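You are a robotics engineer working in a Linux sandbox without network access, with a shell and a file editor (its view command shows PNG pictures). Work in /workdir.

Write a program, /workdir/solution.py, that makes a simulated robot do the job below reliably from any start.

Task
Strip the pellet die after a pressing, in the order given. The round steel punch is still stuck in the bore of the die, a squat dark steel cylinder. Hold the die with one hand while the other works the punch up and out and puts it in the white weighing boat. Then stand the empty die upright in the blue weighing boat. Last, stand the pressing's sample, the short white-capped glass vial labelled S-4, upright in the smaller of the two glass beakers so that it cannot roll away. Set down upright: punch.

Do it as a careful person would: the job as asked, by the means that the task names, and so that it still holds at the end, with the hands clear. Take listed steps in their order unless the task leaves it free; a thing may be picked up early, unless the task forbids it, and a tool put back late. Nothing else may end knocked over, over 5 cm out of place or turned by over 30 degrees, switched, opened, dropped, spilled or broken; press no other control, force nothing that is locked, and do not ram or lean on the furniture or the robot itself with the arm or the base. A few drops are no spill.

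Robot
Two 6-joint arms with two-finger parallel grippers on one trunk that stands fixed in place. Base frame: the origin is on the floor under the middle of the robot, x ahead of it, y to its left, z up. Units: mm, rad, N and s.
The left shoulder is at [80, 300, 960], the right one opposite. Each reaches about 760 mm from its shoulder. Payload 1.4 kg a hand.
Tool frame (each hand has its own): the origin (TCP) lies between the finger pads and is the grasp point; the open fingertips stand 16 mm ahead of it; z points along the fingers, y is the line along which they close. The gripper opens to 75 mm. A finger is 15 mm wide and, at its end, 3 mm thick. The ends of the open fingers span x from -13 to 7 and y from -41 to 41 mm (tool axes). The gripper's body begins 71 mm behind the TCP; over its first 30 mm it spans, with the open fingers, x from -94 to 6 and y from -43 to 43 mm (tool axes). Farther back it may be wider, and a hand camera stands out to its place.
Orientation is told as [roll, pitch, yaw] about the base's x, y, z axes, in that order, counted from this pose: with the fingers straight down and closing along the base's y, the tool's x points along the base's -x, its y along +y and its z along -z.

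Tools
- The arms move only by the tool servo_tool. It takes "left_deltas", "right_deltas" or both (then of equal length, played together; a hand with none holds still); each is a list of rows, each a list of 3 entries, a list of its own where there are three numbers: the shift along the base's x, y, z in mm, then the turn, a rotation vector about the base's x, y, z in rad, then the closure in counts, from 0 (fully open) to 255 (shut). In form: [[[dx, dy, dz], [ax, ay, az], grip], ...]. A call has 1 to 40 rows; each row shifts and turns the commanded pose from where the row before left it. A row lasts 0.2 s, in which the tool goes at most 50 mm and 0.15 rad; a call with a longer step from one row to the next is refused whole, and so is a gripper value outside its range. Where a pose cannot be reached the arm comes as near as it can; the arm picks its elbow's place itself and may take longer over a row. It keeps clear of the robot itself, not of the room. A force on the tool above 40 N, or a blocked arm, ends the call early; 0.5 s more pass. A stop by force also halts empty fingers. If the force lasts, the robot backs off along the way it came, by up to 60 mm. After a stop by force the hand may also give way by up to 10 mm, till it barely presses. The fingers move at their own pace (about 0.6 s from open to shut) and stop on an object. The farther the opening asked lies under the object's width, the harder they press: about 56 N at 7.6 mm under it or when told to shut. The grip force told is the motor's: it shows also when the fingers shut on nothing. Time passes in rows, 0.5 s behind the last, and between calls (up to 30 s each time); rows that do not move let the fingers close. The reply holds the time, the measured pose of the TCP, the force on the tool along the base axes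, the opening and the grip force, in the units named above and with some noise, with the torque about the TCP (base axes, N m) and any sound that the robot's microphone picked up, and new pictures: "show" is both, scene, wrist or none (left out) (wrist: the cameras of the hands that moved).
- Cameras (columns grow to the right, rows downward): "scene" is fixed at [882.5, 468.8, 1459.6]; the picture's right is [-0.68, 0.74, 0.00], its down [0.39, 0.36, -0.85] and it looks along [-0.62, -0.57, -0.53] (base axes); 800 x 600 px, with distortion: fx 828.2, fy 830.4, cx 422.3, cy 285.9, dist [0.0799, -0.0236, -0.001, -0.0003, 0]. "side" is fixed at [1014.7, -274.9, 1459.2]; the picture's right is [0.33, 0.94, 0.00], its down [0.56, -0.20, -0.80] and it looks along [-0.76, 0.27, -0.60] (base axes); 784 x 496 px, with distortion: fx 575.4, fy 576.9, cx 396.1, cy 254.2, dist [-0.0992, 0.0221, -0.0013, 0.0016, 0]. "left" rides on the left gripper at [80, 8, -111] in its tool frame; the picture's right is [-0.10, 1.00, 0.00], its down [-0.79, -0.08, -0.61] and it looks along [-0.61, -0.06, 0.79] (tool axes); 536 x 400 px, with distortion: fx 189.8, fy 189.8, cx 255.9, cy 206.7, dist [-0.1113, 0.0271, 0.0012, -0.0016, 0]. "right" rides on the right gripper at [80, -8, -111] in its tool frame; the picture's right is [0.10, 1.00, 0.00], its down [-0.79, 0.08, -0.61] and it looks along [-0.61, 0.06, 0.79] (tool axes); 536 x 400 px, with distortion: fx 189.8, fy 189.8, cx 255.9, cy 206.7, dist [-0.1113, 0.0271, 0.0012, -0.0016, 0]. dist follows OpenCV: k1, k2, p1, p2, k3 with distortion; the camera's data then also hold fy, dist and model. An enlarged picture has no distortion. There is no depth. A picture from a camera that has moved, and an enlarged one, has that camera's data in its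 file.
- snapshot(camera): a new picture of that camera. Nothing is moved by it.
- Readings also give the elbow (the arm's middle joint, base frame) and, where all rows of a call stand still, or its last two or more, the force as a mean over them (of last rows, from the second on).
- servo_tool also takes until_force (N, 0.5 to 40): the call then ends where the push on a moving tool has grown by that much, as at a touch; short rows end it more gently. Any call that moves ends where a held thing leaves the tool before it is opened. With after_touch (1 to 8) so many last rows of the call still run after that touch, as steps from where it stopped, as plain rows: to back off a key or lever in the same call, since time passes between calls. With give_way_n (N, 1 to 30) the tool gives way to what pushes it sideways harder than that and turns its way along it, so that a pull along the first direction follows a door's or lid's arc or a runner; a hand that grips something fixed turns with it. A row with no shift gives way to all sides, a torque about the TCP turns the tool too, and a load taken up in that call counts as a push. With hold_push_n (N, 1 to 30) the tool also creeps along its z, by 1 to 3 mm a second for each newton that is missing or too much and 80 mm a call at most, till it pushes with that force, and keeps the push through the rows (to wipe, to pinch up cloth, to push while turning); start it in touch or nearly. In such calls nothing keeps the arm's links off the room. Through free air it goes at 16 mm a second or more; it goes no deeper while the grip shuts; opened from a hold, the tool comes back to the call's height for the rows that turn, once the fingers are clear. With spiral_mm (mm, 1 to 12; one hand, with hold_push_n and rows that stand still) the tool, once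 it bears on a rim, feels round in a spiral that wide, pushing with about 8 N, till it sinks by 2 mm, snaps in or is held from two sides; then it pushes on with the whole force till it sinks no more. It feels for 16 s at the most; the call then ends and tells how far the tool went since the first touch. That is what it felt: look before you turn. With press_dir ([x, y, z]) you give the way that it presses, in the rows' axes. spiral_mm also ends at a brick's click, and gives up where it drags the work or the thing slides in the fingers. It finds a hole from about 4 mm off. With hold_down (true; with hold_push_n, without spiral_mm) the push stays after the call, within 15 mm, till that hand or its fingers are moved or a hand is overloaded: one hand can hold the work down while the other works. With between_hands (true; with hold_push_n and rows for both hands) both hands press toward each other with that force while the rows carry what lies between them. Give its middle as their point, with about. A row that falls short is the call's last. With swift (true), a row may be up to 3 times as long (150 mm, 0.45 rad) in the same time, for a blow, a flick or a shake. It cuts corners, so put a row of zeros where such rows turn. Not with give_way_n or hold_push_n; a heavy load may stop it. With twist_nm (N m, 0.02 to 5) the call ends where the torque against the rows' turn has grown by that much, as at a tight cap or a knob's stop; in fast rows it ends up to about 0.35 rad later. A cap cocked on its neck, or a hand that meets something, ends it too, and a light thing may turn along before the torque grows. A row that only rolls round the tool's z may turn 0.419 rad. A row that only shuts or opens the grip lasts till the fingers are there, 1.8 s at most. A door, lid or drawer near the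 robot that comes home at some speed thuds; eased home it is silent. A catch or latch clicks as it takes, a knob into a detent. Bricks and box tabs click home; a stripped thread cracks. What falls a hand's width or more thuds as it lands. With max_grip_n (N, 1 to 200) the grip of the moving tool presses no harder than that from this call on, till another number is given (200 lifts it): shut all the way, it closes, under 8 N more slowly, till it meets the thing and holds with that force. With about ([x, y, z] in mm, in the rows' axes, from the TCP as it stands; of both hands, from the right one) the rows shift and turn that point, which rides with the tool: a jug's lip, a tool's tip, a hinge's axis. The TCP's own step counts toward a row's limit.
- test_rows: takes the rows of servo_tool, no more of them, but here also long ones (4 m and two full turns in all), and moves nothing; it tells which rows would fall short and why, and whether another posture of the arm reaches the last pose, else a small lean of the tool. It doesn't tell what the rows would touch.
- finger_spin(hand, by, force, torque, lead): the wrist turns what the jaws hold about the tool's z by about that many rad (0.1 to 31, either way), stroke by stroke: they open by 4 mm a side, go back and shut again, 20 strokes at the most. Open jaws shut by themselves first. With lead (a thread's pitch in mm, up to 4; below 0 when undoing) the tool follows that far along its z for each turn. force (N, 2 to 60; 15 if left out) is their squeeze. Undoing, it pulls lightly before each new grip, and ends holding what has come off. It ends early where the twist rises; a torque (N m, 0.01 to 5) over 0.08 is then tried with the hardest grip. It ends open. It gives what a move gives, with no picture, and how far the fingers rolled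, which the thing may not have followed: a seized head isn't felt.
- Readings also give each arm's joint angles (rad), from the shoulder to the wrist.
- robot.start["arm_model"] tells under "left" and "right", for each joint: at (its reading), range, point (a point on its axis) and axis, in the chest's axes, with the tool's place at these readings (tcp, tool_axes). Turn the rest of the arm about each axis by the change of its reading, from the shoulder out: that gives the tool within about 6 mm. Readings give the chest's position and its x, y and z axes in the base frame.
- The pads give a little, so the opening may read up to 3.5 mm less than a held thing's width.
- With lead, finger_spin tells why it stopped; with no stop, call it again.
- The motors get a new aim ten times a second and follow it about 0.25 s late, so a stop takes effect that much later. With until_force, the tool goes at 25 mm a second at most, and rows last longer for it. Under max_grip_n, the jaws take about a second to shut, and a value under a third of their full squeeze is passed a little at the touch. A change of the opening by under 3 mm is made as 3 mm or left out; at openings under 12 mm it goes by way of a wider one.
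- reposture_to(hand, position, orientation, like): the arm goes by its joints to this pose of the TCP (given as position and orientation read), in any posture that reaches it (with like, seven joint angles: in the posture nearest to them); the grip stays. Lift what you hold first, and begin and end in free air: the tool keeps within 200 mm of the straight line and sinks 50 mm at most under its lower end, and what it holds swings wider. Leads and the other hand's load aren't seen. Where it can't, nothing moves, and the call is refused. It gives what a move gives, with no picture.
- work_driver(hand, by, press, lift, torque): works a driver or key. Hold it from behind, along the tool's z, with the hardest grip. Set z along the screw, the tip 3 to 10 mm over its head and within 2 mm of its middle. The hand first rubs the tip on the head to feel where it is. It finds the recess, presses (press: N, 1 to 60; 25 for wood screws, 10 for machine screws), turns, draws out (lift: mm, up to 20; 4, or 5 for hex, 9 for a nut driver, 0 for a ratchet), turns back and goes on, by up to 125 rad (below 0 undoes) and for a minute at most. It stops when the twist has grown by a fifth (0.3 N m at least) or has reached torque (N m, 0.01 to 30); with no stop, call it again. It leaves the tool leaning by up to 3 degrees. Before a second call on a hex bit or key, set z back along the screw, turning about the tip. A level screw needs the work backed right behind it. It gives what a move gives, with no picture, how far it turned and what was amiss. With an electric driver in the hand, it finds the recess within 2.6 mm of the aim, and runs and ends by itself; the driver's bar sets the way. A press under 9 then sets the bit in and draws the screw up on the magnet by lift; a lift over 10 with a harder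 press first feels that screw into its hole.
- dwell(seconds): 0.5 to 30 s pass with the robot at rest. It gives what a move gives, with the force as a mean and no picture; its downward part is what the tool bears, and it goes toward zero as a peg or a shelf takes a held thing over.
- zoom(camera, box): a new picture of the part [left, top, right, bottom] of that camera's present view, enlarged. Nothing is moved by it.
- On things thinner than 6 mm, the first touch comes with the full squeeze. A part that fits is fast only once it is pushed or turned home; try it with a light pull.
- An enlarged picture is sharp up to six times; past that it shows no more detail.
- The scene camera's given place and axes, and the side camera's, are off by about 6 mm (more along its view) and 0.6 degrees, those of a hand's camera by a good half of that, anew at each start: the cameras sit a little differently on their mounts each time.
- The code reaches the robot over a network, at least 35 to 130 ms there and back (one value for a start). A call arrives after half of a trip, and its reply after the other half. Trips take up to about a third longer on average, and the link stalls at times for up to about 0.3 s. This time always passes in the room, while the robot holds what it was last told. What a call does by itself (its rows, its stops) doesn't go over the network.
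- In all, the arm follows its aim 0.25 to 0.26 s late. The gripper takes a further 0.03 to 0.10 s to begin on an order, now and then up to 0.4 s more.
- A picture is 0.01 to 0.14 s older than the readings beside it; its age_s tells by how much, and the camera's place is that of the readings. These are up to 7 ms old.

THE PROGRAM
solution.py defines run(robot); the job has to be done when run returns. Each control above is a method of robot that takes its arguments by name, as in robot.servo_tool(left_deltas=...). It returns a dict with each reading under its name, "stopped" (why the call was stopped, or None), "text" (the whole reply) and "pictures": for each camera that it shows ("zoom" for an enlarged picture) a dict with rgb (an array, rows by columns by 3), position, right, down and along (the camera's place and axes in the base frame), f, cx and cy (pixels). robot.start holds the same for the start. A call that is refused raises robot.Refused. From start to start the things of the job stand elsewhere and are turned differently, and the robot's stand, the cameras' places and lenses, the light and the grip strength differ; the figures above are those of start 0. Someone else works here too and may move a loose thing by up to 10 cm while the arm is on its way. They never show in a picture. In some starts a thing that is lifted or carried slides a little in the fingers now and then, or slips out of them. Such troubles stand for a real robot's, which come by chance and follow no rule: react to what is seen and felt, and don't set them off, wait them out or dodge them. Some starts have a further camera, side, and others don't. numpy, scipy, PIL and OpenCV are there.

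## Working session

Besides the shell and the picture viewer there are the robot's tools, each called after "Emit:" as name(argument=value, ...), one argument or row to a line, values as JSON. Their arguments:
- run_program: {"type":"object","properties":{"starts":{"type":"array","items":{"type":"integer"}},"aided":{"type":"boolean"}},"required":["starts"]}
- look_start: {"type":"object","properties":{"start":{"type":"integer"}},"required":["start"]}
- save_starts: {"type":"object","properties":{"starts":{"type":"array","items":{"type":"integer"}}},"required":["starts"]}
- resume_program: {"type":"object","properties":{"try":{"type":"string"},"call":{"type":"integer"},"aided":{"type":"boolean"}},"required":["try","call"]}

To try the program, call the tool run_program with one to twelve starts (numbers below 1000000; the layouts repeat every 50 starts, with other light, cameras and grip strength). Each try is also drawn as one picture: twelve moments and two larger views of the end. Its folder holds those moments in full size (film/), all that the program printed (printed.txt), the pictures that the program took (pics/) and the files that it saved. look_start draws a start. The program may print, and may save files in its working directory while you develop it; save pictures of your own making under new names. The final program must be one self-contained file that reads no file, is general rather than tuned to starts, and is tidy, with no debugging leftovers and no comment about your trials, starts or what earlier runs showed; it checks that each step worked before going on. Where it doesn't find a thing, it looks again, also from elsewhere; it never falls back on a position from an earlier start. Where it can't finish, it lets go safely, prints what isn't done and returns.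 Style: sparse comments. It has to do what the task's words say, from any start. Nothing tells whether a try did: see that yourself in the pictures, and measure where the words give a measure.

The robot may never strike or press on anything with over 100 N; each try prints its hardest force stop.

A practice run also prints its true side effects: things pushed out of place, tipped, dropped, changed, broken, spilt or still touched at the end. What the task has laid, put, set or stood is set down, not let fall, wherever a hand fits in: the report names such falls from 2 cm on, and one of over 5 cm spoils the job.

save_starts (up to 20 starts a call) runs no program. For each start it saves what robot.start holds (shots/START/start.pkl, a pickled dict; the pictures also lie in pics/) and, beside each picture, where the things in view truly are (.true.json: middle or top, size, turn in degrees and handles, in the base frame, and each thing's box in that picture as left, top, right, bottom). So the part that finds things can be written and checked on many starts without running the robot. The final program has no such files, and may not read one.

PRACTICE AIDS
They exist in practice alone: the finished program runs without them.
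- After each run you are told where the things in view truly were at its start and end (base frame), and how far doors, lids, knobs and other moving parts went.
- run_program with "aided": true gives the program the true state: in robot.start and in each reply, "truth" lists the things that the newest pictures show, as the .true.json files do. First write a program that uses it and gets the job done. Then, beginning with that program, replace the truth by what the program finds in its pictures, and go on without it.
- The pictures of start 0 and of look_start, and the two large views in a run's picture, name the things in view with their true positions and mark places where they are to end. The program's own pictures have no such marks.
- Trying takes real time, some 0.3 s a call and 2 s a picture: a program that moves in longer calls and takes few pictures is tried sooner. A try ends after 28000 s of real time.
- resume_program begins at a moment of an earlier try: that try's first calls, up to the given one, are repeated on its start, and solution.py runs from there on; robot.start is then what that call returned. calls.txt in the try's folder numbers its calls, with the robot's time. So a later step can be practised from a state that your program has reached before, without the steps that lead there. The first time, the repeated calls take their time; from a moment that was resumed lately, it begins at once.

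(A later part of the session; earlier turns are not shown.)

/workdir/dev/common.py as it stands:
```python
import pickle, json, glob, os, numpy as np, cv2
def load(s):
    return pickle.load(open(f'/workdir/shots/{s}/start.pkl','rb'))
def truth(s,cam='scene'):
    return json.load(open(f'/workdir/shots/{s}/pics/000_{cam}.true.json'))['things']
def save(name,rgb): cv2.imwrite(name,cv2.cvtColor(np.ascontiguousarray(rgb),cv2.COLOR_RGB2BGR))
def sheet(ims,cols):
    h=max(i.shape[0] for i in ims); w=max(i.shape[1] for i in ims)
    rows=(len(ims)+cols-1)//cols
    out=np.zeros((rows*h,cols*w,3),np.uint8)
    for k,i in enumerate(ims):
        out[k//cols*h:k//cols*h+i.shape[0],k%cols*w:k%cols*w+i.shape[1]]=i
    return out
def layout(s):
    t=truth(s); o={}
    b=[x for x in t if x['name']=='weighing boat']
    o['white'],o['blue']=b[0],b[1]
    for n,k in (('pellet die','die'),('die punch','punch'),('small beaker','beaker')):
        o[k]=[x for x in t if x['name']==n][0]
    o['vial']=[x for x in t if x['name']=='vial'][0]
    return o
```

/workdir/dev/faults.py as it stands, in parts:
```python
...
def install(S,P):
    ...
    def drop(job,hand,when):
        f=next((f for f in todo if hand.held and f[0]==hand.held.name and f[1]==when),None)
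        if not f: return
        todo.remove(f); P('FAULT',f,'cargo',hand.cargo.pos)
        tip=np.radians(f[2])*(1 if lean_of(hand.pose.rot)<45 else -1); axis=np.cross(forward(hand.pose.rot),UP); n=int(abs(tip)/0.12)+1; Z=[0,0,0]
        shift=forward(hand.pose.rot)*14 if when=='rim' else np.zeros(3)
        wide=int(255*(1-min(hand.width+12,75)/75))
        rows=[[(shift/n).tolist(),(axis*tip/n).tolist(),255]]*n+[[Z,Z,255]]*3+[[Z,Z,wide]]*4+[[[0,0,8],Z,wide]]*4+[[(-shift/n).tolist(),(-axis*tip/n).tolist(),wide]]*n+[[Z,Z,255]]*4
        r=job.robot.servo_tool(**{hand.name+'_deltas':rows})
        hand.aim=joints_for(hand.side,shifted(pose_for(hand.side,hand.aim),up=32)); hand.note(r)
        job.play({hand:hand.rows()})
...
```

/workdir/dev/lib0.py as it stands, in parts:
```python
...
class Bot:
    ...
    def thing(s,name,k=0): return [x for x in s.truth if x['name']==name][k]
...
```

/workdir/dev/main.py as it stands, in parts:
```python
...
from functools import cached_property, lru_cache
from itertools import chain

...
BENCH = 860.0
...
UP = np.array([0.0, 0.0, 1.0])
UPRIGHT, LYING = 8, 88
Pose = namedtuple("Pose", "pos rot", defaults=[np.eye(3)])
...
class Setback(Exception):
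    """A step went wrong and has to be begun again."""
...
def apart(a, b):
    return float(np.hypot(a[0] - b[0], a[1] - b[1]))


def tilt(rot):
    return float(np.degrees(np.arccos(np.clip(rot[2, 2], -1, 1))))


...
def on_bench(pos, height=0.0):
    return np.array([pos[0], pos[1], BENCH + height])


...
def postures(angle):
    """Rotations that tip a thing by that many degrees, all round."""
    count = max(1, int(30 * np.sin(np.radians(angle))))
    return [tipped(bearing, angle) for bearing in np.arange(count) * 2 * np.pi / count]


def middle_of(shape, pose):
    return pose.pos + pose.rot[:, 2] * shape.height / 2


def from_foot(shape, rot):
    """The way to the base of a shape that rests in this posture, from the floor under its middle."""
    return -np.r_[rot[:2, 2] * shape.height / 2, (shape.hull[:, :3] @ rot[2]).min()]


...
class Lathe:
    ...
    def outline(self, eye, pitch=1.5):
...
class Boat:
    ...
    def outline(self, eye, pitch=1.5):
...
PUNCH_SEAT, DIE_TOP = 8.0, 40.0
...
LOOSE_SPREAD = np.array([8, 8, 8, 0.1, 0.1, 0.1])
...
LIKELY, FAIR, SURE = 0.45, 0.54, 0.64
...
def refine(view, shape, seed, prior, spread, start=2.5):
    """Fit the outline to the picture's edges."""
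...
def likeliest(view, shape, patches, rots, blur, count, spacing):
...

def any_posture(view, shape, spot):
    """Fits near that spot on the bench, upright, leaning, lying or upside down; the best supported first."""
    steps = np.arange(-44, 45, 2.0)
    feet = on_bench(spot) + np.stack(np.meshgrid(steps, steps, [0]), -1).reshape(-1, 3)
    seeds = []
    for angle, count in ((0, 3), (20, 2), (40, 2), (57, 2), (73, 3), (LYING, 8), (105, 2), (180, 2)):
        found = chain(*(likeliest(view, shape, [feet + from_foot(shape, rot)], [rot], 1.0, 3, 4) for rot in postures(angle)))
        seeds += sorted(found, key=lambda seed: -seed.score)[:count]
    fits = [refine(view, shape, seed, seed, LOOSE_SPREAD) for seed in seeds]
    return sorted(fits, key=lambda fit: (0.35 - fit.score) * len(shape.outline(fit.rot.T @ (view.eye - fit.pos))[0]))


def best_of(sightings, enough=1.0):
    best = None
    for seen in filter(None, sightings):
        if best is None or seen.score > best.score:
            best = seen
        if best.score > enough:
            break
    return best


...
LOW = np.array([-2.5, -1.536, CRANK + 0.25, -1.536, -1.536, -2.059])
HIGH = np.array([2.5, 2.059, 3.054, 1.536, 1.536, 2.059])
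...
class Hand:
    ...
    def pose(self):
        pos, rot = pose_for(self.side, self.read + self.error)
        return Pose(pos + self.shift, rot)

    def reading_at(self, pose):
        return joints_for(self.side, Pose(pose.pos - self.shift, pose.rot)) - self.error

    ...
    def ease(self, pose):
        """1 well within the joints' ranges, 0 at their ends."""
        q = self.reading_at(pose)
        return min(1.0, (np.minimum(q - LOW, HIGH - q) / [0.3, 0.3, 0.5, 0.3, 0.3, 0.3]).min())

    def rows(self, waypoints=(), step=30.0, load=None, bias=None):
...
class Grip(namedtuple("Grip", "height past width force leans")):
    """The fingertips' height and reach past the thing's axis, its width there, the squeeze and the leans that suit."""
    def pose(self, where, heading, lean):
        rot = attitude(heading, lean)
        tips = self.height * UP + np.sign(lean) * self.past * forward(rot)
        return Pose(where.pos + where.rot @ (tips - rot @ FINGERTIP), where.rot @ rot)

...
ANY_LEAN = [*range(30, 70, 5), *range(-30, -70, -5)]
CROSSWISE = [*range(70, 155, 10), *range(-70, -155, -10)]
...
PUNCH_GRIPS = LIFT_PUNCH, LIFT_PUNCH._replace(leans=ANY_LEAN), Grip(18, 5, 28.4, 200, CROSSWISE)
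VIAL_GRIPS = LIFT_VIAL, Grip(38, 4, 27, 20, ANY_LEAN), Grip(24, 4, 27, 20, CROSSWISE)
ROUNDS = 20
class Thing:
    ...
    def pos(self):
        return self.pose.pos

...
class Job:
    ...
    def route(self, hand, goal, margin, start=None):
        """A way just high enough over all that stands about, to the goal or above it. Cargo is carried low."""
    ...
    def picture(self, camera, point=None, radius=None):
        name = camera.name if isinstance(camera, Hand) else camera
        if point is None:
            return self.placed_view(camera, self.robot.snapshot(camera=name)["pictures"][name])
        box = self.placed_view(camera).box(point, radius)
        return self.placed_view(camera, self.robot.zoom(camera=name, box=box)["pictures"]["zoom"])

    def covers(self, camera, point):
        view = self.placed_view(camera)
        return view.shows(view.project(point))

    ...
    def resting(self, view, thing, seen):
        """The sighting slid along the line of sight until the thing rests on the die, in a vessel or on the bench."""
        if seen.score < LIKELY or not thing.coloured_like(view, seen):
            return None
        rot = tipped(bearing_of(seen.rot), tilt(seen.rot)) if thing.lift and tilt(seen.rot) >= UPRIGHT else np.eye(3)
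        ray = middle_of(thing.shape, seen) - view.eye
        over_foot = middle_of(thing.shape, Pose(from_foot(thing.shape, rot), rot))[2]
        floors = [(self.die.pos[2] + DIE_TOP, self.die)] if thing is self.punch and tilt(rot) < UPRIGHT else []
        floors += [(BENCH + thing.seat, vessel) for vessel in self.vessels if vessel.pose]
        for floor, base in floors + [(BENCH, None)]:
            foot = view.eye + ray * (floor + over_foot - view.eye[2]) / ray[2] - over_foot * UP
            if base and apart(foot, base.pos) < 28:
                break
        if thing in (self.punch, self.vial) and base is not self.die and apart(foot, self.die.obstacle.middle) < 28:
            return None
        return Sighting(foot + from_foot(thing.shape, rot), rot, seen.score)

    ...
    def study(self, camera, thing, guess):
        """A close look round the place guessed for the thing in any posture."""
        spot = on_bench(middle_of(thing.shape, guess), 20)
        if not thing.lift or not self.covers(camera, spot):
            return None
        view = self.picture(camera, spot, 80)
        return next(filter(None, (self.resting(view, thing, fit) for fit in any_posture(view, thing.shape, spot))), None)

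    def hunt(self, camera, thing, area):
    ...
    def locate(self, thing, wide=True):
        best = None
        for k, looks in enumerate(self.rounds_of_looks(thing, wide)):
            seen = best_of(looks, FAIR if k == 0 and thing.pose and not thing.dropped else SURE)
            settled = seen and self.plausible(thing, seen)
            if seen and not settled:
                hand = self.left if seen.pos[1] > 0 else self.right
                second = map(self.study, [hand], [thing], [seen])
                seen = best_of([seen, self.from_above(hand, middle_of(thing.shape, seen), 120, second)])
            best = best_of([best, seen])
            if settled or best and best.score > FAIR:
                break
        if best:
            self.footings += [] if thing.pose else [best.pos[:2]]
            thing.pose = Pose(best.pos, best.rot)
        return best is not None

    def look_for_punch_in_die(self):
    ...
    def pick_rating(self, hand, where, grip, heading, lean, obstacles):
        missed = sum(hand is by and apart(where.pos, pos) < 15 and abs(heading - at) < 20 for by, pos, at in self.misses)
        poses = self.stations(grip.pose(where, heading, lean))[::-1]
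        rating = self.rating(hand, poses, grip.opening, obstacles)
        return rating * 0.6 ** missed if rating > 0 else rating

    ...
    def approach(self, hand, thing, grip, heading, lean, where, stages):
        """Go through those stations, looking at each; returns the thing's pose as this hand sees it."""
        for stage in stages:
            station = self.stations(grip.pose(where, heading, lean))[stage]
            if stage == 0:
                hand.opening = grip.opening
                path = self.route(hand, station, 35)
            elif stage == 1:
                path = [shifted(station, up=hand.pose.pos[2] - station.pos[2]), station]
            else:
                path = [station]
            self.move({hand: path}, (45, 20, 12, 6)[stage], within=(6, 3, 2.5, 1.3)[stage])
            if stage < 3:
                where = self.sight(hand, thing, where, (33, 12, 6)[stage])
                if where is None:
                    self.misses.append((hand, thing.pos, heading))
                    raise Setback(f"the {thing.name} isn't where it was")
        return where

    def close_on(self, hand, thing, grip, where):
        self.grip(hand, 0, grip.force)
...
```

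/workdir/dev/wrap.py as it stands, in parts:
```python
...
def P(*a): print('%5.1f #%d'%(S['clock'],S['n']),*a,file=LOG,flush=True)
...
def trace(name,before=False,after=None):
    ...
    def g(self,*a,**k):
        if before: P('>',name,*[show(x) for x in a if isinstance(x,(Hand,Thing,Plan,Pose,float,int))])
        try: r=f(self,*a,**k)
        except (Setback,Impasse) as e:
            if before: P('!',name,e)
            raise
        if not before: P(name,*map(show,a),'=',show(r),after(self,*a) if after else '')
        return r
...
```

```bash
cd /workdir; ./lg 018_start209 | awk '/FAULT/{f=1} f' | grep -vE '! (advance|set_upright|strip)|check_hold|arrived' | sed -E 's/take_stock blue boat (\[[^|]*) \| white boat (\[[^|]*) \|.*\| (die.*)/stock B\1 W\2 \3/; s/\[\[.*\]\]//; s/\(\[.*\]\) =/=/' | awk '/study/{n++; if(n>6) next} !/study/{n=0} 1' | head -100 | cut -c1-190
```

```text
 78.3 #84 FAULT ('punch', 'over', 0) cargo [388.2 178. 888.6]
 84.4 #86 ! put the punch left the fingers
 95.0 #97 stock B[583.9 -71.6 860. ] W[388.2 174.9 860. ] die [445.2 0.1 860. ] | vial [ 404.7 -200. 859. ] | punch [386.5 174.7 863. ]
 95.0 #97 plan_transfer punch g44 ([388.2 174.9 863. ]) white boat = (0.79 g44 left -20.00 30) 
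 95.0 #97 > approach left punch -20 30 [0, 1, 2, 3]
107.2 #108 > put left white boat
121.4 #126 stock B[583.1 -72.5 860. ] W[384. 176.8 860. ] die [445. -0.1 860. ] | vial [ 403.9 -200.4 859. ] | punch [382.4 176.3 863. ]
121.4 #126 plan_transfer die g31 ([583.1 -72.5 867. ]) blue boat = (0.79 g31 right 40.00 40) 
121.4 #126 > approach right die 40 40 [0, 1, 2, 3]
136.6 #139 MOVE off right [ 0.1 -1.1 -1.7] calls 6 q [35.7 27.5 94.9 21.1 2. -3.8]
143.1 #146 > put right blue boat
148.7 #152 FAULT ('die', 'rim', 0) cargo [589.6 -70.6 886.6]
154.8 #154 ! put the die left the fingers
158.8 #161 study[70] scene die [580.6 -69.8 867.4] axis [0.04, -0.11, 0.99] 0.70 | true [587. -73. 887.] tilt 6
158.8 #163 stock B[581.5 -70.7 860. ] W[383.8 176.7 860. ] die [581.3 -72.3 867. ] | vial [ 403.8 -200.5 859. ] | punch [382.4 176.2 863. ]
158.8 #163 plan_transfer die g31 ([581.5 -70.7 867. ]) blue boat = (0.79 g31 right 20.00 40) 
158.8 #163 > approach right die 20 40 [0, 1, 2, 3]
181.6 #181 > put right blue boat
192.8 #192 MOVE off right [ -2.6 -0.1 -17.6] calls 1 q [22.6 47.9 51.1 46.9 0. -1.1]
196.6 #199 stock B[578.6 -73.6 860. ] W[383.7 176.7 860. ] die [578.2 -74.6 867. ] | vial [ 403.7 -200.6 859. ] | punch [382.4 176.2 863. ]
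196.6 #199 plan_transfer vial g57 ([ 482.7 -331.9 864. ]) small beaker = (0.79 g57 right 20.00 22) 
196.6 #199 > approach right vial 20 22 [0, 1, 2, 3]
210.5 #211 FAULT ('vial', 'lift', 40) cargo [ 404.7 -199.8 872.6]
222.1 #221 study[97] scene vial [ 350.3 -193.6 867.6] axis [0.6, 0.22, 0.77] 0.20 | true [ 7455. 348. -60030.] tilt 170
222.1 #222 study[98] side vial [ 339.7 -238. 887.9] axis [0.96, -0.03, -0.27] 0.23 | true [ 7455. 348. -60030.] tilt 170
222.1 #224 study[99] scene vial [605.9 -78.1 870.7] axis [-0.35, 0.78, 0.52] 0.37 | true [ 7455. 348. -60030.] tilt 170
222.1 #225 study[100] scene vial [567.7 -54.1 866.1] axis [0.51, 0.31, 0.8] 0.40 | true [ 7455. 348. -60030.] tilt 170
222.1 #226 study[101] scene vial [ 494.6 -365.9 874.3] axis [-0.85, 0.52, 0.01] 0.38 | true [ 7455. 348. -60030.] tilt 170
222.1 #227 study[102] scene vial [ 270.3 -168.8 868.9] axis [0.34, 0.55, 0.76] 0.28 | true [ 7455. 348. -60030.] tilt 170
222.1 #246 > from_above right 120
269.8 #247 MOVE off right [-25.1 -21.3 -36.4] calls 1 q [24.8 57.9 28.1 70.3 -1.1 0.6]
269.8 #248 study[119] right vial [652. -24. 869.2] axis [-0.58, -0.31, 0.76] 0.30 | true [ 7455. 348. -60030.] tilt 170
275.0 #249 > from_above left 170
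277.4 #252 study[120] left vial [583.5 -4.7 887.1] axis [0.75, -0.59, -0.3] 0.26 | true [ 7455. 348. -60030.] tilt 170
277.4 #253 study[121] left vial [ 666.1 -100.8 870.8] axis [-0.65, 0.53, 0.55] 0.27 | true [ 7455. 348. -60030.] tilt 170
277.4 #254 study[122] left vial [316.6 140.5 864.1] axis [-0.07, 0.35, 0.94] 0.25 | true [ 7455. 348. -60030.] tilt 170
277.4 #255 study[123] left vial [780.5 34.6 871.3] axis [-0.8, 0.26, 0.54] 0.35 | true [ 7455. 348. -60030.] tilt 170
277.4 #256 study[124] left vial [ 635.4 -320.2 871.3] axis [-0.4, 0.86, 0.31] 0.34 | true [ 7455. 348. -60030.] tilt 170
292.5 #257 > from_above right 170
294.9 #260 study[125] right vial [611.4 -92.7 871.2] axis [-0.75, -0.32, 0.58] 0.37 | true [ 7455. 348. -60030.] tilt 170
294.9 #261 study[126] right vial [719. 23.6 868.8] axis [-0.58, -0.31, 0.76] 0.38 | true [ 7455. 348. -60030.] tilt 170
294.9 #262 study[127] right vial [ 642.6 -363.9 871.1] axis [-0.69, 0.49, 0.53] 0.32 | true [ 7455. 348. -60030.] tilt 170
294.9 #263 study[128] right vial [ 621.3 -230.7 865.5] axis [0.63, 0.07, 0.78] 0.29 | true [ 7455. 348. -60030.] tilt 170
294.9 #264 study[129] right vial [ 701.7 -213.7 864.7] axis [0.54, 0.04, 0.84] 0.42 | true [ 7455. 348. -60030.] tilt 170
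313.9 #265 > from_above left 170
317.0 #268 study[130] left vial [616.9 -95.5 870.2] axis [-0.4, 0.74, 0.54] 0.26 
317.0 #269 study[131] left vial [ 635.4 -356.6 872.7] axis [-0.26, 0.93, 0.25] 0.40 
317.0 #270 study[132] left vial [ 639.5 -441.9 872.3] axis [-0.28, 0.92, 0.27] 0.51 
317.0 #271 study[133] left vial [ 720.8 -333.6 873.1] axis [0.02, 1.0, 0.03] 0.33 
317.0 #272 study[134] left vial [ 705.6 -430. 870.9] axis [-0.61, 0.75, 0.26] 0.32 
330.5 #273 > from_above right 170
333.6 #276 study[135] right vial [595.3 -53.8 869.5] axis [-0.61, -0.37, 0.7] 0.40 
333.6 #277 study[136] right vial [609.9 -66.1 871.7] axis [-0.81, -0.12, 0.57] 0.27 
333.6 #278 study[137] right vial [ 631. -333.4 867. ] axis [0.68, 0.03, 0.74] 0.29 
333.6 #279 study[138] right vial [ 612.6 -362.4 872.1] axis [0.08, -1.0, 0.04] 0.39 
333.6 #280 study[139] right vial [ 710.3 -223.1 866.3] axis [0.58, 0.05, 0.81] 0.42 
352.6 #281 > from_above right 120
355.6 #283 study[140] right vial [ 651.5 -390.5 867.7] axis [0.63, -0.0, 0.78] 0.33 
359.8 #285 stock B[578.6 -73.6 860. ] W[383.7 176.7 860. ] die [578.2 -74.6 867. ] | vial [ 639. -440.7 872.7] TILT 74 | punch [382.4 176.2 863. ]
359.8 #285 > set_upright vial
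359.8 #285 plan_transfer vial g38 = (0.01 g38 left -83.22 -50) 
359.8 #285 plan_transfer vial g38 = (0.77 g38 right 76.78 60) 
359.8 #285 > approach right vial 76 60 [0, 1, 2, 3]
367.3 #288 DEPTH VIAL 0.26 -> 0.26 [ 0.8 2.3 -4.2]
367.3 #288 ! pick the vial isn't where it was
372.1 #295 study[148] scene vial [ 647.5 -443.3 870.8] axis [0.24, 0.8, 0.55] 0.33 
372.1 #297 study[149] scene vial [ 712.2 -328.6 867.3] axis [0.34, 0.56, 0.75] 0.44 
372.1 #298 study[150] scene vial [ 712.1 -328.7 867.1] axis [0.34, 0.56, 0.75] 0.44 
372.1 #299 study[151] scene vial [ 688.3 -351.4 873.1] axis [-0.95, -0.0, 0.31] 0.36 
372.1 #300 study[152] scene vial [ 472.3 -321.8 858.2] axis [-0.02, -0.03, 1.0] 0.32 
372.1 #301 study[153] scene vial [ 496.4 -362.9 877.4] axis [-0.85, 0.52, 0.01] 0.40 
372.1 #307 > from_above right 120
392.9 #309 study[159] right vial [ 705.9 -397.9 870.9] axis [-0.83, 0.11, 0.55] 0.15 
396.9 #312 study[160] scene vial [602.5 -77.8 868.1] axis [0.15, 0.59, 0.79] 0.40 
396.9 #313 study[161] scene vial [ 494. -366.7 873.5] axis [-0.85, 0.52, 0.01] 0.38 
396.9 #314 study[162] scene vial [ 494.4 -366.2 874.1] axis [-0.85, 0.52, 0.01] 0.38 
396.9 #315 study[163] scene vial [ 695.2 -232.4 875.7] axis [0.93, -0.37, -0.01] 0.32 
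396.9 #316 study[164] scene vial [ 712.2 -328.4 867.4] axis [0.34, 0.56, 0.75] 0.44 
396.9 #322 > from_above left 170
417.4 #325 study[170] left vial [ 632.8 -310.7 872.8] axis [-0.4, 0.87, 0.29] 0.26 | true [ 7455. 348. -60030.] tilt 170
417.4 #326 study[171] left vial [ 519.5 -450.1 871.5] axis [-0.02, 0.95, 0.31] 0.32 | true [ 7455. 348. -60030.] tilt 170
417.4 #327 study[172] left vial [ 444.8 -334.9 868.2] axis [0.18, -0.62, 0.77] 0.23 | true [ 7455. 348. -60030.] tilt 170
417.4 #328 study[173] left vial [ 470.5 -326.5 864.2] axis [-0.09, 0.31, 0.95] 0.34 | true [ 7455. 348. -60030.] tilt 170
417.4 #329 study[174] left vial [575.4 -85.7 870.5] axis [-0.58, 0.63, 0.52] 0.16 | true [ 7455. 348. -60030.] tilt 170
429.0 #330 > from_above right 170
431.4 #333 study[175] right vial [ 760.2 -185.1 867.9] axis [-0.92, -0.01, 0.39] 0.43 | true [ 7455. 348. -60030.] tilt 170
431.4 #334 study[176] right vial [ 738.5 -217.3 875.9] axis [-0.04, -1.0, 0.0] 0.43 | true [ 7455. 348. -60030.] tilt 170
431.4 #335 study[177] right vial [ 838.2 -333.9 871. ] axis [-0.62, 0.74, 0.25] 0.40 | true [ 7455. 348. -60030.] tilt 170
431.4 #336 study[178] right vial [ 608.2 -393.1 873.2] axis [-0.15, 0.99, 0.03] 0.27 | true [ 7455. 348. -60030.] tilt 170
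431.4 #337 study[179] right vial [ 622.6 -250.7 866. ] axis [0.62, 0.07, 0.78] 0.27 | true [ 7455. 348. -60030.] tilt 170
444.7 #338 > from_above left 170
447.7 #341 study[180] left vial [ 727.7 -331.4 869.8] axis [-0.14, 0.99, 0.05] 0.32 
447.7 #342 study[181] left vial [ 774.2 -346.9 871.9] axis [-0.85, 0.11, 0.52] 0.33 
447.7 #343 study[182] left vial [ 633.8 -363.5 874.6] axis [-0.27, 0.93, 0.26] 0.36 
447.7 #344 study[183] left vial [ 836.8 -429.2 873.1] axis [-0.89, 0.1, 0.45] 0.36 
447.7 #345 study[184] left vial [ 703.2 -351.5 886.7] axis [0.39, -0.88, -0.27] 0.30 
458.8 #346 > from_above right 170
461.8 #349 study[185] right vial [ 710.2 -222.8 866.6] axis [0.58, 0.05, 0.81] 0.42 
461.8 #350 study[186] right vial [ 717.8 -315.2 867.2] axis [0.58, 0.05, 0.81] 0.36 
461.8 #351 study[187] right vial [ 710.2 -222.8 866.7] axis [0.58, 0.05, 0.81] 0.42 
```

```bash
cd /workdir; cat > lg2 <<'E'
#!/bin/bash
# very compact log view: lg2 RUN [from-pattern]
./lg $1 | awk "/${2:-cwd}/{f=1} f" | grep -vE '! (advance|set_upright|strip)|check_hold|arrived|MOVE off.*calls 1' | sed -E 's/take_stock blue boat (\[[^|]*) \| white boat (\[[^|]*) \|.*\| (die.*)/stock B\1 W\2 \3/; s/\(\[.*\]\) /  /; s/ 860\. ?\]/]/g' | awk '/study/{n++; if(n>4) next} !/study/{n=0} /plan_transfer/{m++; if(m>4) next} !/plan_transfer/{m=0} 1' | cut -c1-180
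E
chmod +x lg2; ./lg2 018_start206 '298.1' | head -44; echo; ./lg2 018_start208 FAULT | head -30
```

```text
298.1 #274 > put_aside right
298.1 #274 plan_transfer vial g38   = (0.30 g38 right 10.00 60) 
298.1 #274 plan_transfer vial g38   = (-0.75 g38 right 20.00 60) 
298.1 #274 plan_transfer vial g38   = (-2.07 g38 right 30.00 65) 
298.1 #274 plan_transfer vial g38   = (-2.12 g38 right 20.00 65) 
332.5 #292 > from_above right 120
336.0 #294 study[104] right vial [ 453. -294.5 880.6] axis [-0.01, 1.0, -0.08] 0.62 | true [ 448. -284. 874.] tilt 94
339.4 #296 stock B[604.8 -57.3] W[522.7 196.7] die [604.6 -57.9 867. ] | vial [ 454.5 -294.3 877.2] TILT 94 | punch [521.5 196.6 863. ]
339.4 #296 > set_upright vial
339.4 #296 plan_transfer vial g38   = (0.00 g38 left -89.63 -50) 
339.4 #296 plan_transfer vial g38   = (-0.02 g38 right 80.37 60) 
339.4 #296 > approach left vial -89 -50 [0, 1, 2, 3]
347.5 #298 STOPPED stopped in row 3 (left hand): the force on the tool passed its limit at 43 N (the readings are from after the stop); the commanded pose is now the measured one
347.5 #298 MOVE off left [-86.8 103.9 -96.5] calls 2 q [-46.5 40.9 75.6 38.4 -25.6 23.4]
347.5 #298 ! pick stopped in row 3 (left hand): the force on the tool passed its limit at 43 N (the readings are from after the stop); the commanded pose is now the measured one
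353.4 #305 > from_above right 120
357.1 #307 study[111] right vial [ 453.7 -294.4 880.5] axis [-0.01, 1.0, -0.06] 0.62 | true [ 448. -284. 874.] tilt 94
360.4 #309 stock B[604.8 -57.3] W[522.7 196.7] die [604.6 -57.9 867. ] | vial [ 455.6 -294. 876.2] TILT 93 | punch [521.4 196.5 863. ]
360.4 #309 > set_upright vial
360.4 #309 plan_transfer vial g38   = (0.01 g38 left -89.21 -50) 
360.4 #309 plan_transfer vial g38   = (-0.07 g38 right 80.79 60) 
360.4 #309 > approach left vial -89 -50 [0, 1, 2, 3]
371.9 #315 MOVE off left [-44.1 47.7 -35.5] calls 6 q [-47.2 59.8 29.4 61.1 -27.9 31.8]
371.9 #315 ! pick the left hand doesn't get to its place
376.9 #321 > from_above right 120
380.4 #323 study[118] right vial [ 453.2 -294.5 879.8] axis [-0.01, 1.0, -0.06] 0.63 | true [ 448. -284. 874.] tilt 94
383.9 #325 stock B[604.8 -57.3] W[522.7 196.7] die [604.6 -57.8 867. ] | vial [ 454.7 -294.2 876.2] TILT 93 | punch [521.3 196.5 863. ]
383.9 #325 > set_upright vial
383.9 #325 plan_transfer vial g38   = (0.01 g38 left -89.20 -50) 
383.9 #325 plan_transfer vial g38   = (-0.07 g38 right 80.80 60) 
383.9 #325 > approach left vial -89 -50 [0, 1, 2, 3]
395.8 #331 MOVE off left [-41. 45.7 -33.8] calls 6 q [-47.3 60.4 28.1 61.2 -27.6 31.9]
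395.8 #331 ! pick the left hand doesn't get to its place
400.8 #337 > from_above right 120
404.1 #339 study[125] right vial [ 453.4 -294.4 879.5] axis [-0.02, 1.0, -0.05] 0.64 | true [ 448. -284. 874.] tilt 94
407.5 #341 stock B[604.8 -57.2] W[522.8 196.7] die [604.6 -57.8 867. ] | vial [ 454.9 -294. 875.8] TILT 93 | punch [521.3 196.5 863. ]
407.5 #341 > set_upright vial
407.5 #341 plan_transfer vial g38   = (0.01 g38 left -88.99 -50) 
407.5 #341 plan_transfer vial g38   = (-0.07 g38 right 81.01 60) 
407.5 #341 > approach left vial -88 -50 [0, 1, 2, 3]
419.1 #347 MOVE off left [-43.9 50.8 -34.2] calls 6 q [-47.3 60.2 28.1 62.6 -27.4 31.9]
419.1 #347 ! pick the left hand doesn't get to its place
424.1 #353 > from_above right 120
427.4 #355 study[132] right vial [ 453.4 -294.6 879.5] axis [-0.02, 1.0, -0.06] 0.64 | true [ 448. -284. 874.] tilt 94

 93.9 #94 FAULT ('punch', 'pulled', 0) cargo [520.4 64.5 925.3]
111.2 #106 look_for_punch_in_die DIE
111.2 #110 look_for_punch_in_die DIE
111.2 #113 study[36] scene punch [519.3 88.9 866.7] axis [0.34, -0.02, 0.94] 0.42 | true [524. 61. 923.] tilt 22
111.2 #114 study[37] side punch [534.3 47.5 866.9] axis [0.39, 0.02, 0.92] 0.39 | true [524. 61. 923.] tilt 22
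111.2 #116 study[38] scene punch [610. 80.6 875.2] axis [0.81, -0.59, 0.03] 0.31 | true [524. 61. 923.] tilt 22
111.2 #117 study[39] scene punch [517.8 86.4 868.5] axis [0.36, 0.01, 0.93] 0.44 | true [524. 61. 923.] tilt 22
111.2 #126 > from_above left 120
135.5 #128 study[48] left punch [503.2 56.2 868.7] axis [-0.44, 0.48, 0.76] 0.08 | true [524. 61. 923.] tilt 22
139.8 #131 study[49] scene punch [ 338.6 -177.3 911.4] axis [0.05, 0.04, -1.0] 0.37 | true [524. 61. 923.] tilt 22
139.8 #132 study[50] scene punch [817.8 253.2 868.5] axis [-0.25, -0.58, 0.78] 0.28 | true [524. 61. 923.] tilt 22
139.8 #133 study[51] scene punch [ 546.9 -159.1 865.1] axis [0.11, -0.32, 0.94] 0.33 | true [524. 61. 923.] tilt 22
139.8 #141 > from_above left 170
162.5 #144 study[59] left punch [359.9 84.4 892.4] axis [0.04, -0.97, -0.24] 0.31 | true [524. 61. 923.] tilt 22
162.5 #145 study[60] left punch [ 366.6 -152.2 868. ] axis [0.0, -1.0, 0.02] 0.47 | true [524. 61. 923.] tilt 22
162.5 #146 study[61] left punch [484.1 162.2 868.6] axis [-0.62, 0.11, 0.78] 0.29 | true [524. 61. 923.] tilt 22
162.5 #147 study[62] left punch [600.7 90.7 888.5] axis [0.92, -0.21, -0.32] 0.28 | true [524. 61. 923.] tilt 22
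181.7 #149 > from_above right 170
184.1 #152 study[64] right punch [655.9 -87.8 876.5] axis [0.22, -0.97, 0.05] 0.32 | true [524. 61. 923.] tilt 22
184.1 #153 study[65] right punch [ 466.9 -194.1 859.1] axis [-0.02, -0.01, 1.0] 0.42 | true [524. 61. 923.] tilt 22
184.1 #154 study[66] right punch [648.6 90.9 870.9] axis [-0.71, -0.62, 0.34] 0.23 | true [524. 61. 923.] tilt 22
184.1 #155 study[67] right punch [725.4 360.6 889. ] axis [0.6, 0.76, -0.25] 0.31 | true [524. 61. 923.] tilt 22
200.3 #157 > from_above left 170
203.3 #160 study[69] left punch [ 674.6 -104.7 874.2] axis [0.28, 0.96, 0.07] 0.32 | true [524. 61. 923.] tilt 22
203.3 #161 study[70] left punch [541.4 37.8 862.1] axis [0.37, 0.01, 0.93] 0.34 | true [524. 61. 923.] tilt 22
203.3 #162 study[71] left punch [626.7 99. 876.7] axis [-0.58, -0.81, 0.02] 0.34 | true [524. 61. 923.] tilt 22
203.3 #163 study[72] left punch [762.5 297.7 893.4] axis [0.41, 0.88, -0.22] 0.35 | true [524. 61. 923.] tilt 22
223.1 #165 > from_above right 170
226.2 #168 study[74] right punch [419.9 168.8 872.5] axis [0.25, -0.82, 0.52] 0.24 | true [524. 61. 923.] tilt 22
226.2 #169 study[75] right punch [566.6 91.4 876.9] axis [0.57, 0.82, 0.01] 0.36 | true [524. 61. 923.] tilt 22
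```

```bash
cd /workdir/dev; python - <<'E'
s=open('main.py').read()
def rep(a,b,n=1):
    global s
    assert s.count(a)==n,(a,s.count(a)); s=s.replace(a,b)
rep('''        """1 well within the joints' ranges, 0 at their ends."""
        q = self.reading_at(pose)
        return min(1.0, (np.minimum(q - LOW, HIGH - q) / [0.3, 0.3, 0.5, 0.3, 0.3, 0.3]).min())
''','''        """1 well within the joints' ranges, 0 at their ends or where the other arm begins."""
        q = self.reading_at(pose)
        margins = np.minimum(q - LOW, HIGH - q) / [0.3, 0.3, 0.5, 0.3, 0.3, 0.3]
        return min(1.0, margins.min(), (self.side * pose.pos[1] + 200) / 40)
''')
rep("Grip(38, 4, 27, 20, ANY_LEAN), Grip(24, 4, 27, 20, CROSSWISE)","Grip(38, 2, 27, 20, ANY_LEAN), Grip(24, 3, 27, 20, CROSSWISE)")
rep("return rating * 0.6 ** missed if rating > 0 else rating","return min(rating, rating * 0.7 ** missed) - 0.1 * missed")
rep('''        for stage in stages:
            station =''','''        self.misses.append((hand, thing.pos, heading))
        for stage in stages:
            station =''')
rep('''                    self.misses.append((hand, thing.pos, heading))
                    raise Setback(f"the {thing.name} isn't where it was")
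        return where
''','''                    raise Setback(f"the {thing.name} isn't where it was")
        self.misses.pop()
        return where
''')
rep('''        if best:
            self.footings += [] if thing.pose else [best.pos[:2]]
            thing.pose = Pose(best.pos, best.rot)
        return best is not None
''','''        if not best or best.score < FAIR and thing.pose and apart(best.pos, thing.pos) > 70:
            return False
        self.footings += [] if thing.pose else [best.pos[:2]]
        thing.pose = Pose(best.pos, best.rot)
        return True
''')
a=s.index("def any_posture("); b=s.index("def best_of(")
s=s[:a]+'''def any_posture(view, shape, spots):
    """Fits resting near those spots, upright, leaning, lying or upside down; the best supported first."""
    steps = np.arange(-44, 45, 2.0)
    patch = np.stack(np.meshgrid(steps, steps, [0]), -1).reshape(-1, 3)
    seeds = []
    for spot, (angle, count) in product(spots, ((0, 3), (20, 2), (40, 2), (57, 2), (73, 3), (LYING, 8), (105, 2), (180, 2))):
        found = [likeliest(view, shape, [spot + patch + from_foot(shape, rot)], [rot], 1.0, 3, 4) for rot in postures(angle)]
        seeds += sorted(chain(*found), key=lambda seed: -seed.score)[:count]
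    fits = [refine(view, shape, seed, seed, LOOSE_SPREAD) for seed in seeds]
    return sorted(fits, key=lambda fit: (0.35 - fit.score) * len(shape.outline(fit.rot.T @ (view.eye - fit.pos))[0]))


'''+s[b:]
rep("from itertools import chain","from itertools import chain, product")
rep('''        spot = on_bench(middle_of(thing.shape, guess), 20)
        if not thing.lift or not self.covers(camera, spot):
            return None
        view = self.picture(camera, spot, 80)
        return next(filter(None, (self.resting(view, thing, fit) for fit in any_posture(view, thing.shape, spot))), None)
''','''        spots = [on_bench(middle_of(thing.shape, guess))]
        if not thing.lift or not self.covers(camera, spots[0] + 20 * UP):
            return None
        if thing is self.punch and apart(spots[0], self.die.pos) < 45:
            spots.append(self.die.pos + DIE_TOP * UP)
        view = self.picture(camera, spots[-1] + 20 * UP, 60 + 20 * len(spots))
        return next(filter(None, (self.resting(view, thing, fit) for fit in any_posture(view, thing.shape, spots))), None)
''')
rep("if thing is self.punch and tilt(rot) < UPRIGHT else []","if thing is self.punch and ray[2] + view.eye[2] > BENCH + 48 else []")
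open('main.py','w').write(s)
s=open('wrap.py').read()
rep("        if not before: P(","        if not before and sys._getframe(1).f_code.co_name!='plan_landing': P(")
open('wrap.py','w').write(s)
s=open('faults.py').read()
rep("rows=[[(shift/n).tolist(),(axis*tip/n).tolist(),255]]*n+[[Z,Z,255]]*3+","rows=[[[0,0,12*(when=='lift' and abs(tip)>0)],Z,255]]+[[(shift/n).tolist(),(axis*tip/n).tolist(),255]]*n+[[Z,Z,255]]*3+")
open('faults.py','w').write(s)
E
cat > plan.py <<'E'
PLAN={
 206:[('vial','look',45)],
 208:[('punch','pulled',0),('die','look',55),('vial','over',0)],
 210:[('punch','over',35),('vial','look',-25)],
 211:[('punch','rim',0),('vial','high',0)],
}
E
python - <<'E'
s=open('/workdir/dev/faults.py').read()
s+='''    route=Job.move
    def move2(j,paths,step=30.0,within=None):
        route(j,paths,step,within)
        if step==18 and within==4:
            for h in paths: drop(j,h,'high')
    Job.move=move2
'''
open('/workdir/dev/faults.py','w').write(s)
E
python t5.py 1 2
```

```text
1 pull 0.89 95 -85 white 0.97 -10 | die 0.79 r 30 35 | vial 0.79 r 10 32 1 
```

Emit:
run_program(
  starts=[206,208,210,211],
  aided=true,
)

```text
start 206: the program ran to its end; ended at 473 s after 421 calls; force stops 0; side effects: vial in3 tipped; picture: runs/019_start206/film.png
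truly, at the start (base frame, mm): pellet die middle [450.0, 0.0, 880.0], turned -90.0 degrees; die punch middle [450.0, 0.0, 893.0], turned -90.0 degrees; weighing boat middle [513.0, 180.0, 870.0], turned -166.0 degrees; weighing boat middle [598.0, -71.0, 870.0], turned 36.0 degrees; vial middle [410.0, -200.0, 890.0], turned -90.0 degrees; small beaker middle [534.0, -336.0, 898.0], turned -96.0 degrees; vial cap middle [410.0, -200.0, 917.0], turned -90.0 degrees; stirring rod middle [630.0, -350.0, 863.0], turned -88.0 degrees; teaspoon middle [640.0, 230.0, 867.0], turned -86.0 degrees; tall vial middle [650.0, 450.0, 908.0], turned -90.0 degrees; vial cap middle [650.0, 450.0, 953.0], turned -90.0 degrees; pellet press power button middle [730.0, -405.0, 955.0], slid to -0.0 (shut 0.0, open 2.0); balance tare button middle [752.0, 200.0, 917.0], slid to -0.0 (shut 0.0, open 2.0); pellet press release button middle [757.0, -405.0, 976.0], slid to -0.0 (shut 0.0, open 2.0); vortex mixer middle [717.0, -570.0, 897.0], turned -90.0 degrees; pellet press start button middle [785.0, -405.0, 998.0], slid to -0.0 (shut 0.0, open 2.0)
truly, at the end (base frame, mm): pellet die middle [600.0, -71.0, 887.0], turned -105.0 degrees; die punch middle [510.0, 182.0, 889.0], turned -25.0 degrees; weighing boat middle [514.0, 180.0, 870.0], turned -166.0 degrees; weighing boat middle [600.0, -71.0, 870.0], turned 36.0 degrees; vial middle [436.0, -254.0, 874.0], turned 2.0 degrees; small beaker middle [534.0, -336.0, 898.0], turned -96.0 degrees; vial cap middle [437.0, -281.0, 872.0], turned 2.0 degrees; stirring rod middle [630.0, -350.0, 863.0], turned -88.0 degrees; vial cap middle [650.0, 450.0, 953.0], turned -90.0 degrees; tall vial middle [650.0, 450.0, 908.0], turned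 -90.0 degrees; teaspoon middle [640.0, 230.0, 867.0], turned -86.0 degrees; pellet press power button middle [730.0, -405.0, 955.0], slid to -0.0 (shut 0.0, open 2.0); pellet press release button middle [757.0, -405.0, 976.0], slid to -0.0 (shut 0.0, open 2.0)
truly, parts that move: pellet press power button slides from 0 (shut) to 2 (open) mm: -0 at the start, -0 to -0 on the way, -0 at the end; balance tare button slides from 0 (shut) to 2 (open) mm: -0 at the start, -0 to -0 on the way, -0 at the end; pellet press release button slides from 0 (shut) to 2 (open) mm: -0 at the start, -0 to -0 on the way, -0 at the end; pellet press start button slides from 0 (shut) to 2 (open) mm: -0 at the start, -0 to -0 on the way, -0 at the end; balance right door slides from 0 (shut) to 150 (open) mm: 0 at the start, 0 to 0 on the way, 0 at the end; pellet press guard door turns from 0 (shut) to 115 (open) degrees: 0 at the start, 0 to 0 on the way, 0 at the end; mixer cup slides from 0 (shut) to 3 (open) mm: -0 at the start, -0 to -0 on the way, -0 at the end
Setback: the vial left the fingers.
Setback: the vial isn't where it was.
Setback: the vial isn't where it was.
Setback: the vial isn't where it was.
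Setback: the vial isn't where it was.
Setback: the vial isn't where it was.
Setback: the vial isn't where it was.
Setback: the vial isn't where it was.
Setback: the vial isn't where it was.
Setback: the vial isn't where it was.
Setback: the vial isn't where it was.
Setback: the vial isn't where it was.
Setback: the vial isn't where it was.
Setback: the vial isn't where it was.
Setback: the vial isn't where it was.
Setback: the vial isn't where it was.
Stopped because too many setbacks. Not done: vial into the small beaker.

start 208: the program ran to its end; ended at 407 s after 385 calls; force stops 0; side effects: none; picture: runs/019_start208/film.png
truly, at the start (base frame, mm): pellet die middle [500.0, 0.0, 880.0], turned -90.0 degrees; die punch middle [500.0, 0.0, 893.0], turned -90.0 degrees; weighing boat middle [452.0, 165.0, 870.0], turned -139.0 degrees; weighing boat middle [624.0, 80.0, 870.0], turned 54.0 degrees; vial middle [460.0, -200.0, 890.0], turned -90.0 degrees; small beaker middle [551.0, -177.0, 898.0], turned -121.0 degrees; vial cap middle [460.0, -200.0, 917.0], turned -90.0 degrees; stirring rod middle [680.0, -350.0, 863.0], turned -88.0 degrees; teaspoon middle [690.0, 230.0, 867.0], turned -86.0 degrees; tall vial middle [700.0, 450.0, 908.0], turned -90.0 degrees; vial cap middle [700.0, 450.0, 953.0], turned -90.0 degrees; pellet press power button middle [780.0, -405.0, 955.0], slid to -0.0 (shut 0.0, open 2.0); balance tare button middle [802.0, 200.0, 917.0], slid to -0.0 (shut 0.0, open 2.0); pellet press release button middle [807.0, -405.0, 976.0], slid to -0.0 (shut 0.0, open 2.0); top bench unit drawer middle [650.0, -600.0, 688.0], slid to 0.0 (shut 0.0, open 475.0); tall vial middle [700.0, 627.0, 911.0], turned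 -80.0 degrees
truly, at the end (base frame, mm): pellet die middle [616.0, 37.0, 887.0], turned -121.0 degrees; die punch middle [452.0, 167.0, 889.0], turned -100.0 degrees; weighing boat middle [453.0, 165.0, 870.0], turned -139.0 degrees; weighing boat middle [616.0, 37.0, 870.0], turned 42.0 degrees; vial middle [555.0, -171.0, 893.0], turned -84.0 degrees; small beaker middle [551.0, -177.0, 898.0], turned -121.0 degrees; vial cap middle [555.0, -171.0, 920.0], turned -84.0 degrees; stirring rod middle [680.0, -350.0, 863.0], turned -88.0 degrees; vial cap middle [700.0, 450.0, 953.0], turned -90.0 degrees; tall vial middle [700.0, 450.0, 908.0], turned -90.0 degrees; teaspoon middle [690.0, 230.0, 867.0], turned -86.0 degrees
truly, parts that move: pellet press power button slides from 0 (shut) to 2 (open) mm: -0 at the start, -0 to -0 on the way, -0 at the end; balance tare button slides from 0 (shut) to 2 (open) mm: -0 at the start, -0 to -0 on the way, -0 at the end; pellet press release button slides from 0 (shut) to 2 (open) mm: -0 at the start, -0 to -0 on the way, -0 at the end; top bench unit drawer slides from 0 (shut) to 475 (open) mm: 0 at the start, 0 to 0 on the way, 0 at the end; balance right door slides from 0 (shut) to 150 (open) mm: 0 at the start, 0 to 0 on the way, 0 at the end; pellet press guard door turns from 0 (shut) to 115 (open) degrees: 0 at the start, 0 to 0 on the way, 0 at the end; pellet press start button slides from 0 (shut) to 2 (open) mm: -0 at the start, -0 to -0 on the way, -0 at the end
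Setback: the punch left the fingers.
Setback: the punch isn't where it was.
Setback: the left hand doesn't get to its place.
Setback: the vial left the fingers.
Done: the punch, the die and the vial stand in their places.

start 210: the program ran to its end; ended at 540 s after 476 calls; force stops 0; side effects: none; picture: runs/019_start210/film.png
truly, at the start (base frame, mm): pellet die middle [450.0, -50.0, 880.0], turned -90.0 degrees; die punch middle [450.0, -50.0, 893.0], turned -90.0 degrees; weighing boat middle [555.0, 20.0, 870.0], turned -31.0 degrees; weighing boat middle [540.0, -150.0, 870.0], turned 38.0 degrees; vial middle [410.0, -250.0, 890.0], turned -90.0 degrees; small beaker middle [520.0, -295.0, 898.0], turned 152.0 degrees; vial cap middle [410.0, -250.0, 917.0], turned -90.0 degrees; tall vial middle [650.0, 400.0, 908.0], turned -90.0 degrees; vial cap middle [650.0, 400.0, 953.0], turned -90.0 degrees; teaspoon middle [640.0, 180.0, 867.0], turned -86.0 degrees; stirring rod middle [630.0, -400.0, 863.0], turned -88.0 degrees; tall vial middle [650.0, 577.0, 911.0], turned -80.0 degrees; vial cap middle [650.0, 577.0, 956.0], turned -80.0 degrees; balance tare button middle [752.0, 150.0, 917.0], slid to -0.0 (shut 0.0, open 2.0); vial middle [650.0, 608.0, 893.0], turned -88.0 degrees; vial cap middle [650.0, 608.0, 920.0], turned -88.0 degrees
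truly, at the end (base frame, mm): pellet die middle [540.0, -150.0, 887.0], turned -100.0 degrees; die punch middle [506.0, 44.0, 889.0], turned -61.0 degrees; weighing boat middle [511.0, 43.0, 870.0], turned -32.0 degrees; weighing boat middle [540.0, -150.0, 870.0], turned 38.0 degrees; vial middle [516.0, -293.0, 893.0], turned 89.0 degrees; small beaker middle [519.0, -296.0, 898.0], turned 153.0 degrees; vial cap middle [516.0, -293.0, 920.0], turned 89.0 degrees; vial cap middle [650.0, 400.0, 953.0], turned -90.0 degrees; tall vial middle [650.0, 400.0, 908.0], turned -90.0 degrees; stirring rod middle [630.0, -400.0, 863.0], turned -88.0 degrees; teaspoon middle [640.0, 180.0, 867.0], turned -86.0 degrees; pellet press power button middle [730.0, -455.0, 955.0], slid to -0.0 (shut 0.0, open 2.0); tall vial middle [650.0, 577.0, 911.0], turned -80.0 degrees
truly, parts that move: balance tare button slides from 0 (shut) to 2 (open) mm: -0 at the start, -0 to -0 on the way, -0 at the end; pellet press power button slides from 0 (shut) to 2 (open) mm: -0 at the start, -0 to -0 on the way, -0 at the end; pellet press release button slides from 0 (shut) to 2 (open) mm: -0 at the start, -0 to -0 on the way, -0 at the end; balance right door slides from 0 (shut) to 150 (open) mm: 0 at the start, 0 to 0 on the way, 0 at the end; pellet press guard door turns from 0 (shut) to 115 (open) degrees: 0 at the start, 0 to 0 on the way, 0 at the end; pellet press start button slides from 0 (shut) to 2 (open) mm: -0 at the start, -0 to -0 on the way, -0 at the end; pellet press ram slides from 0 (shut) to 10 (open) mm: -0 at the start, -0 to -0 on the way, -0 at the end; pellet press screw pad slides from 0 (shut) to 70 (open) mm: 0 at the start, 0 to 0 on the way, 0 at the end
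Setback: the punch left the fingers.
Setback: the left hand doesn't get to its place.
Setback: the vial left the fingers.
Setback: the vial left the fingers.
Done: the punch, the die and the vial stand in their places.

start 211: the program ran to its end; ended at 178 s after 181 calls; force stops 0; side effects: vial in3 was dropped, not set down; picture: runs/019_start211/film.png
truly, at the start (base frame, mm): pellet die middle [450.0, 0.0, 880.0], turned -90.0 degrees; die punch middle [450.0, 0.0, 893.0], turned -90.0 degrees; weighing boat middle [381.0, 288.0, 870.0], turned -27.0 degrees; weighing boat middle [530.0, -140.0, 870.0], turned -40.0 degrees; vial middle [410.0, -200.0, 890.0], turned -90.0 degrees; small beaker middle [572.0, -281.0, 898.0], turned -11.0 degrees; vial cap middle [410.0, -200.0, 917.0], turned -90.0 degrees; stirring rod middle [630.0, -350.0, 863.0], turned -88.0 degrees; teaspoon middle [640.0, 230.0, 867.0], turned -86.0 degrees; pellet press power button middle [730.0, -405.0, 955.0], slid to -0.0 (shut 0.0, open 2.0); tall vial middle [650.0, 450.0, 908.0], turned -90.0 degrees; vial cap middle [650.0, 450.0, 953.0], turned -90.0 degrees; pellet press release button middle [757.0, -405.0, 976.0], slid to -0.0 (shut 0.0, open 2.0); top bench unit drawer middle [600.0, -600.0, 688.0], slid to 0.0 (shut 0.0, open 475.0); pellet press start button middle [785.0, -405.0, 998.0], slid to -0.0 (shut 0.0, open 2.0); vortex mixer middle [717.0, -570.0, 897.0], turned -90.0 degrees
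truly, at the end (base frame, mm): pellet die middle [527.0, -140.0, 887.0], turned -110.0 degrees; die punch middle [376.0, 292.0, 889.0], turned -37.0 degrees; weighing boat middle [378.0, 292.0, 870.0], turned -28.0 degrees; weighing boat middle [527.0, -140.0, 870.0], turned -39.0 degrees; vial middle [577.0, -278.0, 893.0], turned -105.0 degrees; small beaker middle [572.0, -281.0, 898.0], turned -11.0 degrees; vial cap middle [577.0, -278.0, 920.0], turned -105.0 degrees; vial cap middle [650.0, 450.0, 953.0], turned -90.0 degrees; stirring rod middle [630.0, -350.0, 863.0], turned -88.0 degrees; tall vial middle [650.0, 450.0, 908.0], turned -90.0 degrees; teaspoon middle [640.0, 230.0, 867.0], turned -86.0 degrees; pellet press power button middle [730.0, -405.0, 955.0], slid to -0.0 (shut 0.0, open 2.0)
truly, parts that move: pellet press power button slides from 0 (shut) to 2 (open) mm: -0 at the start, -0 to -0 on the way, -0 at the end; pellet press release button slides from 0 (shut) to 2 (open) mm: -0 at the start, -0 to -0 on the way, -0 at the end; top bench unit drawer slides from 0 (shut) to 475 (open) mm: 0 at the start, 0 to 0 on the way, 0 at the end; pellet press start button slides from 0 (shut) to 2 (open) mm: -0 at the start, -0 to -0 on the way, -0 at the end; balance tare button slides from 0 (shut) to 2 (open) mm: -0 at the start, -0 to -0 on the way, -0 at the end; pellet press guard door turns from 0 (shut) to 115 (open) degrees: 0 at the start, 0 to 0 on the way, 0 at the end; pellet press ram slides from 0 (shut) to 10 (open) mm: -0 at the start, -0 to -0 on the way, -0 at the end; pellet press screw pad slides from 0 (shut) to 70 (open) mm: 0 at the start, 0 to 0 on the way, 0 at the end
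Setback: the punch left the fingers.
Setback: the vial left the fingers.
Done: the punch, the die and the vial stand in their places.
```

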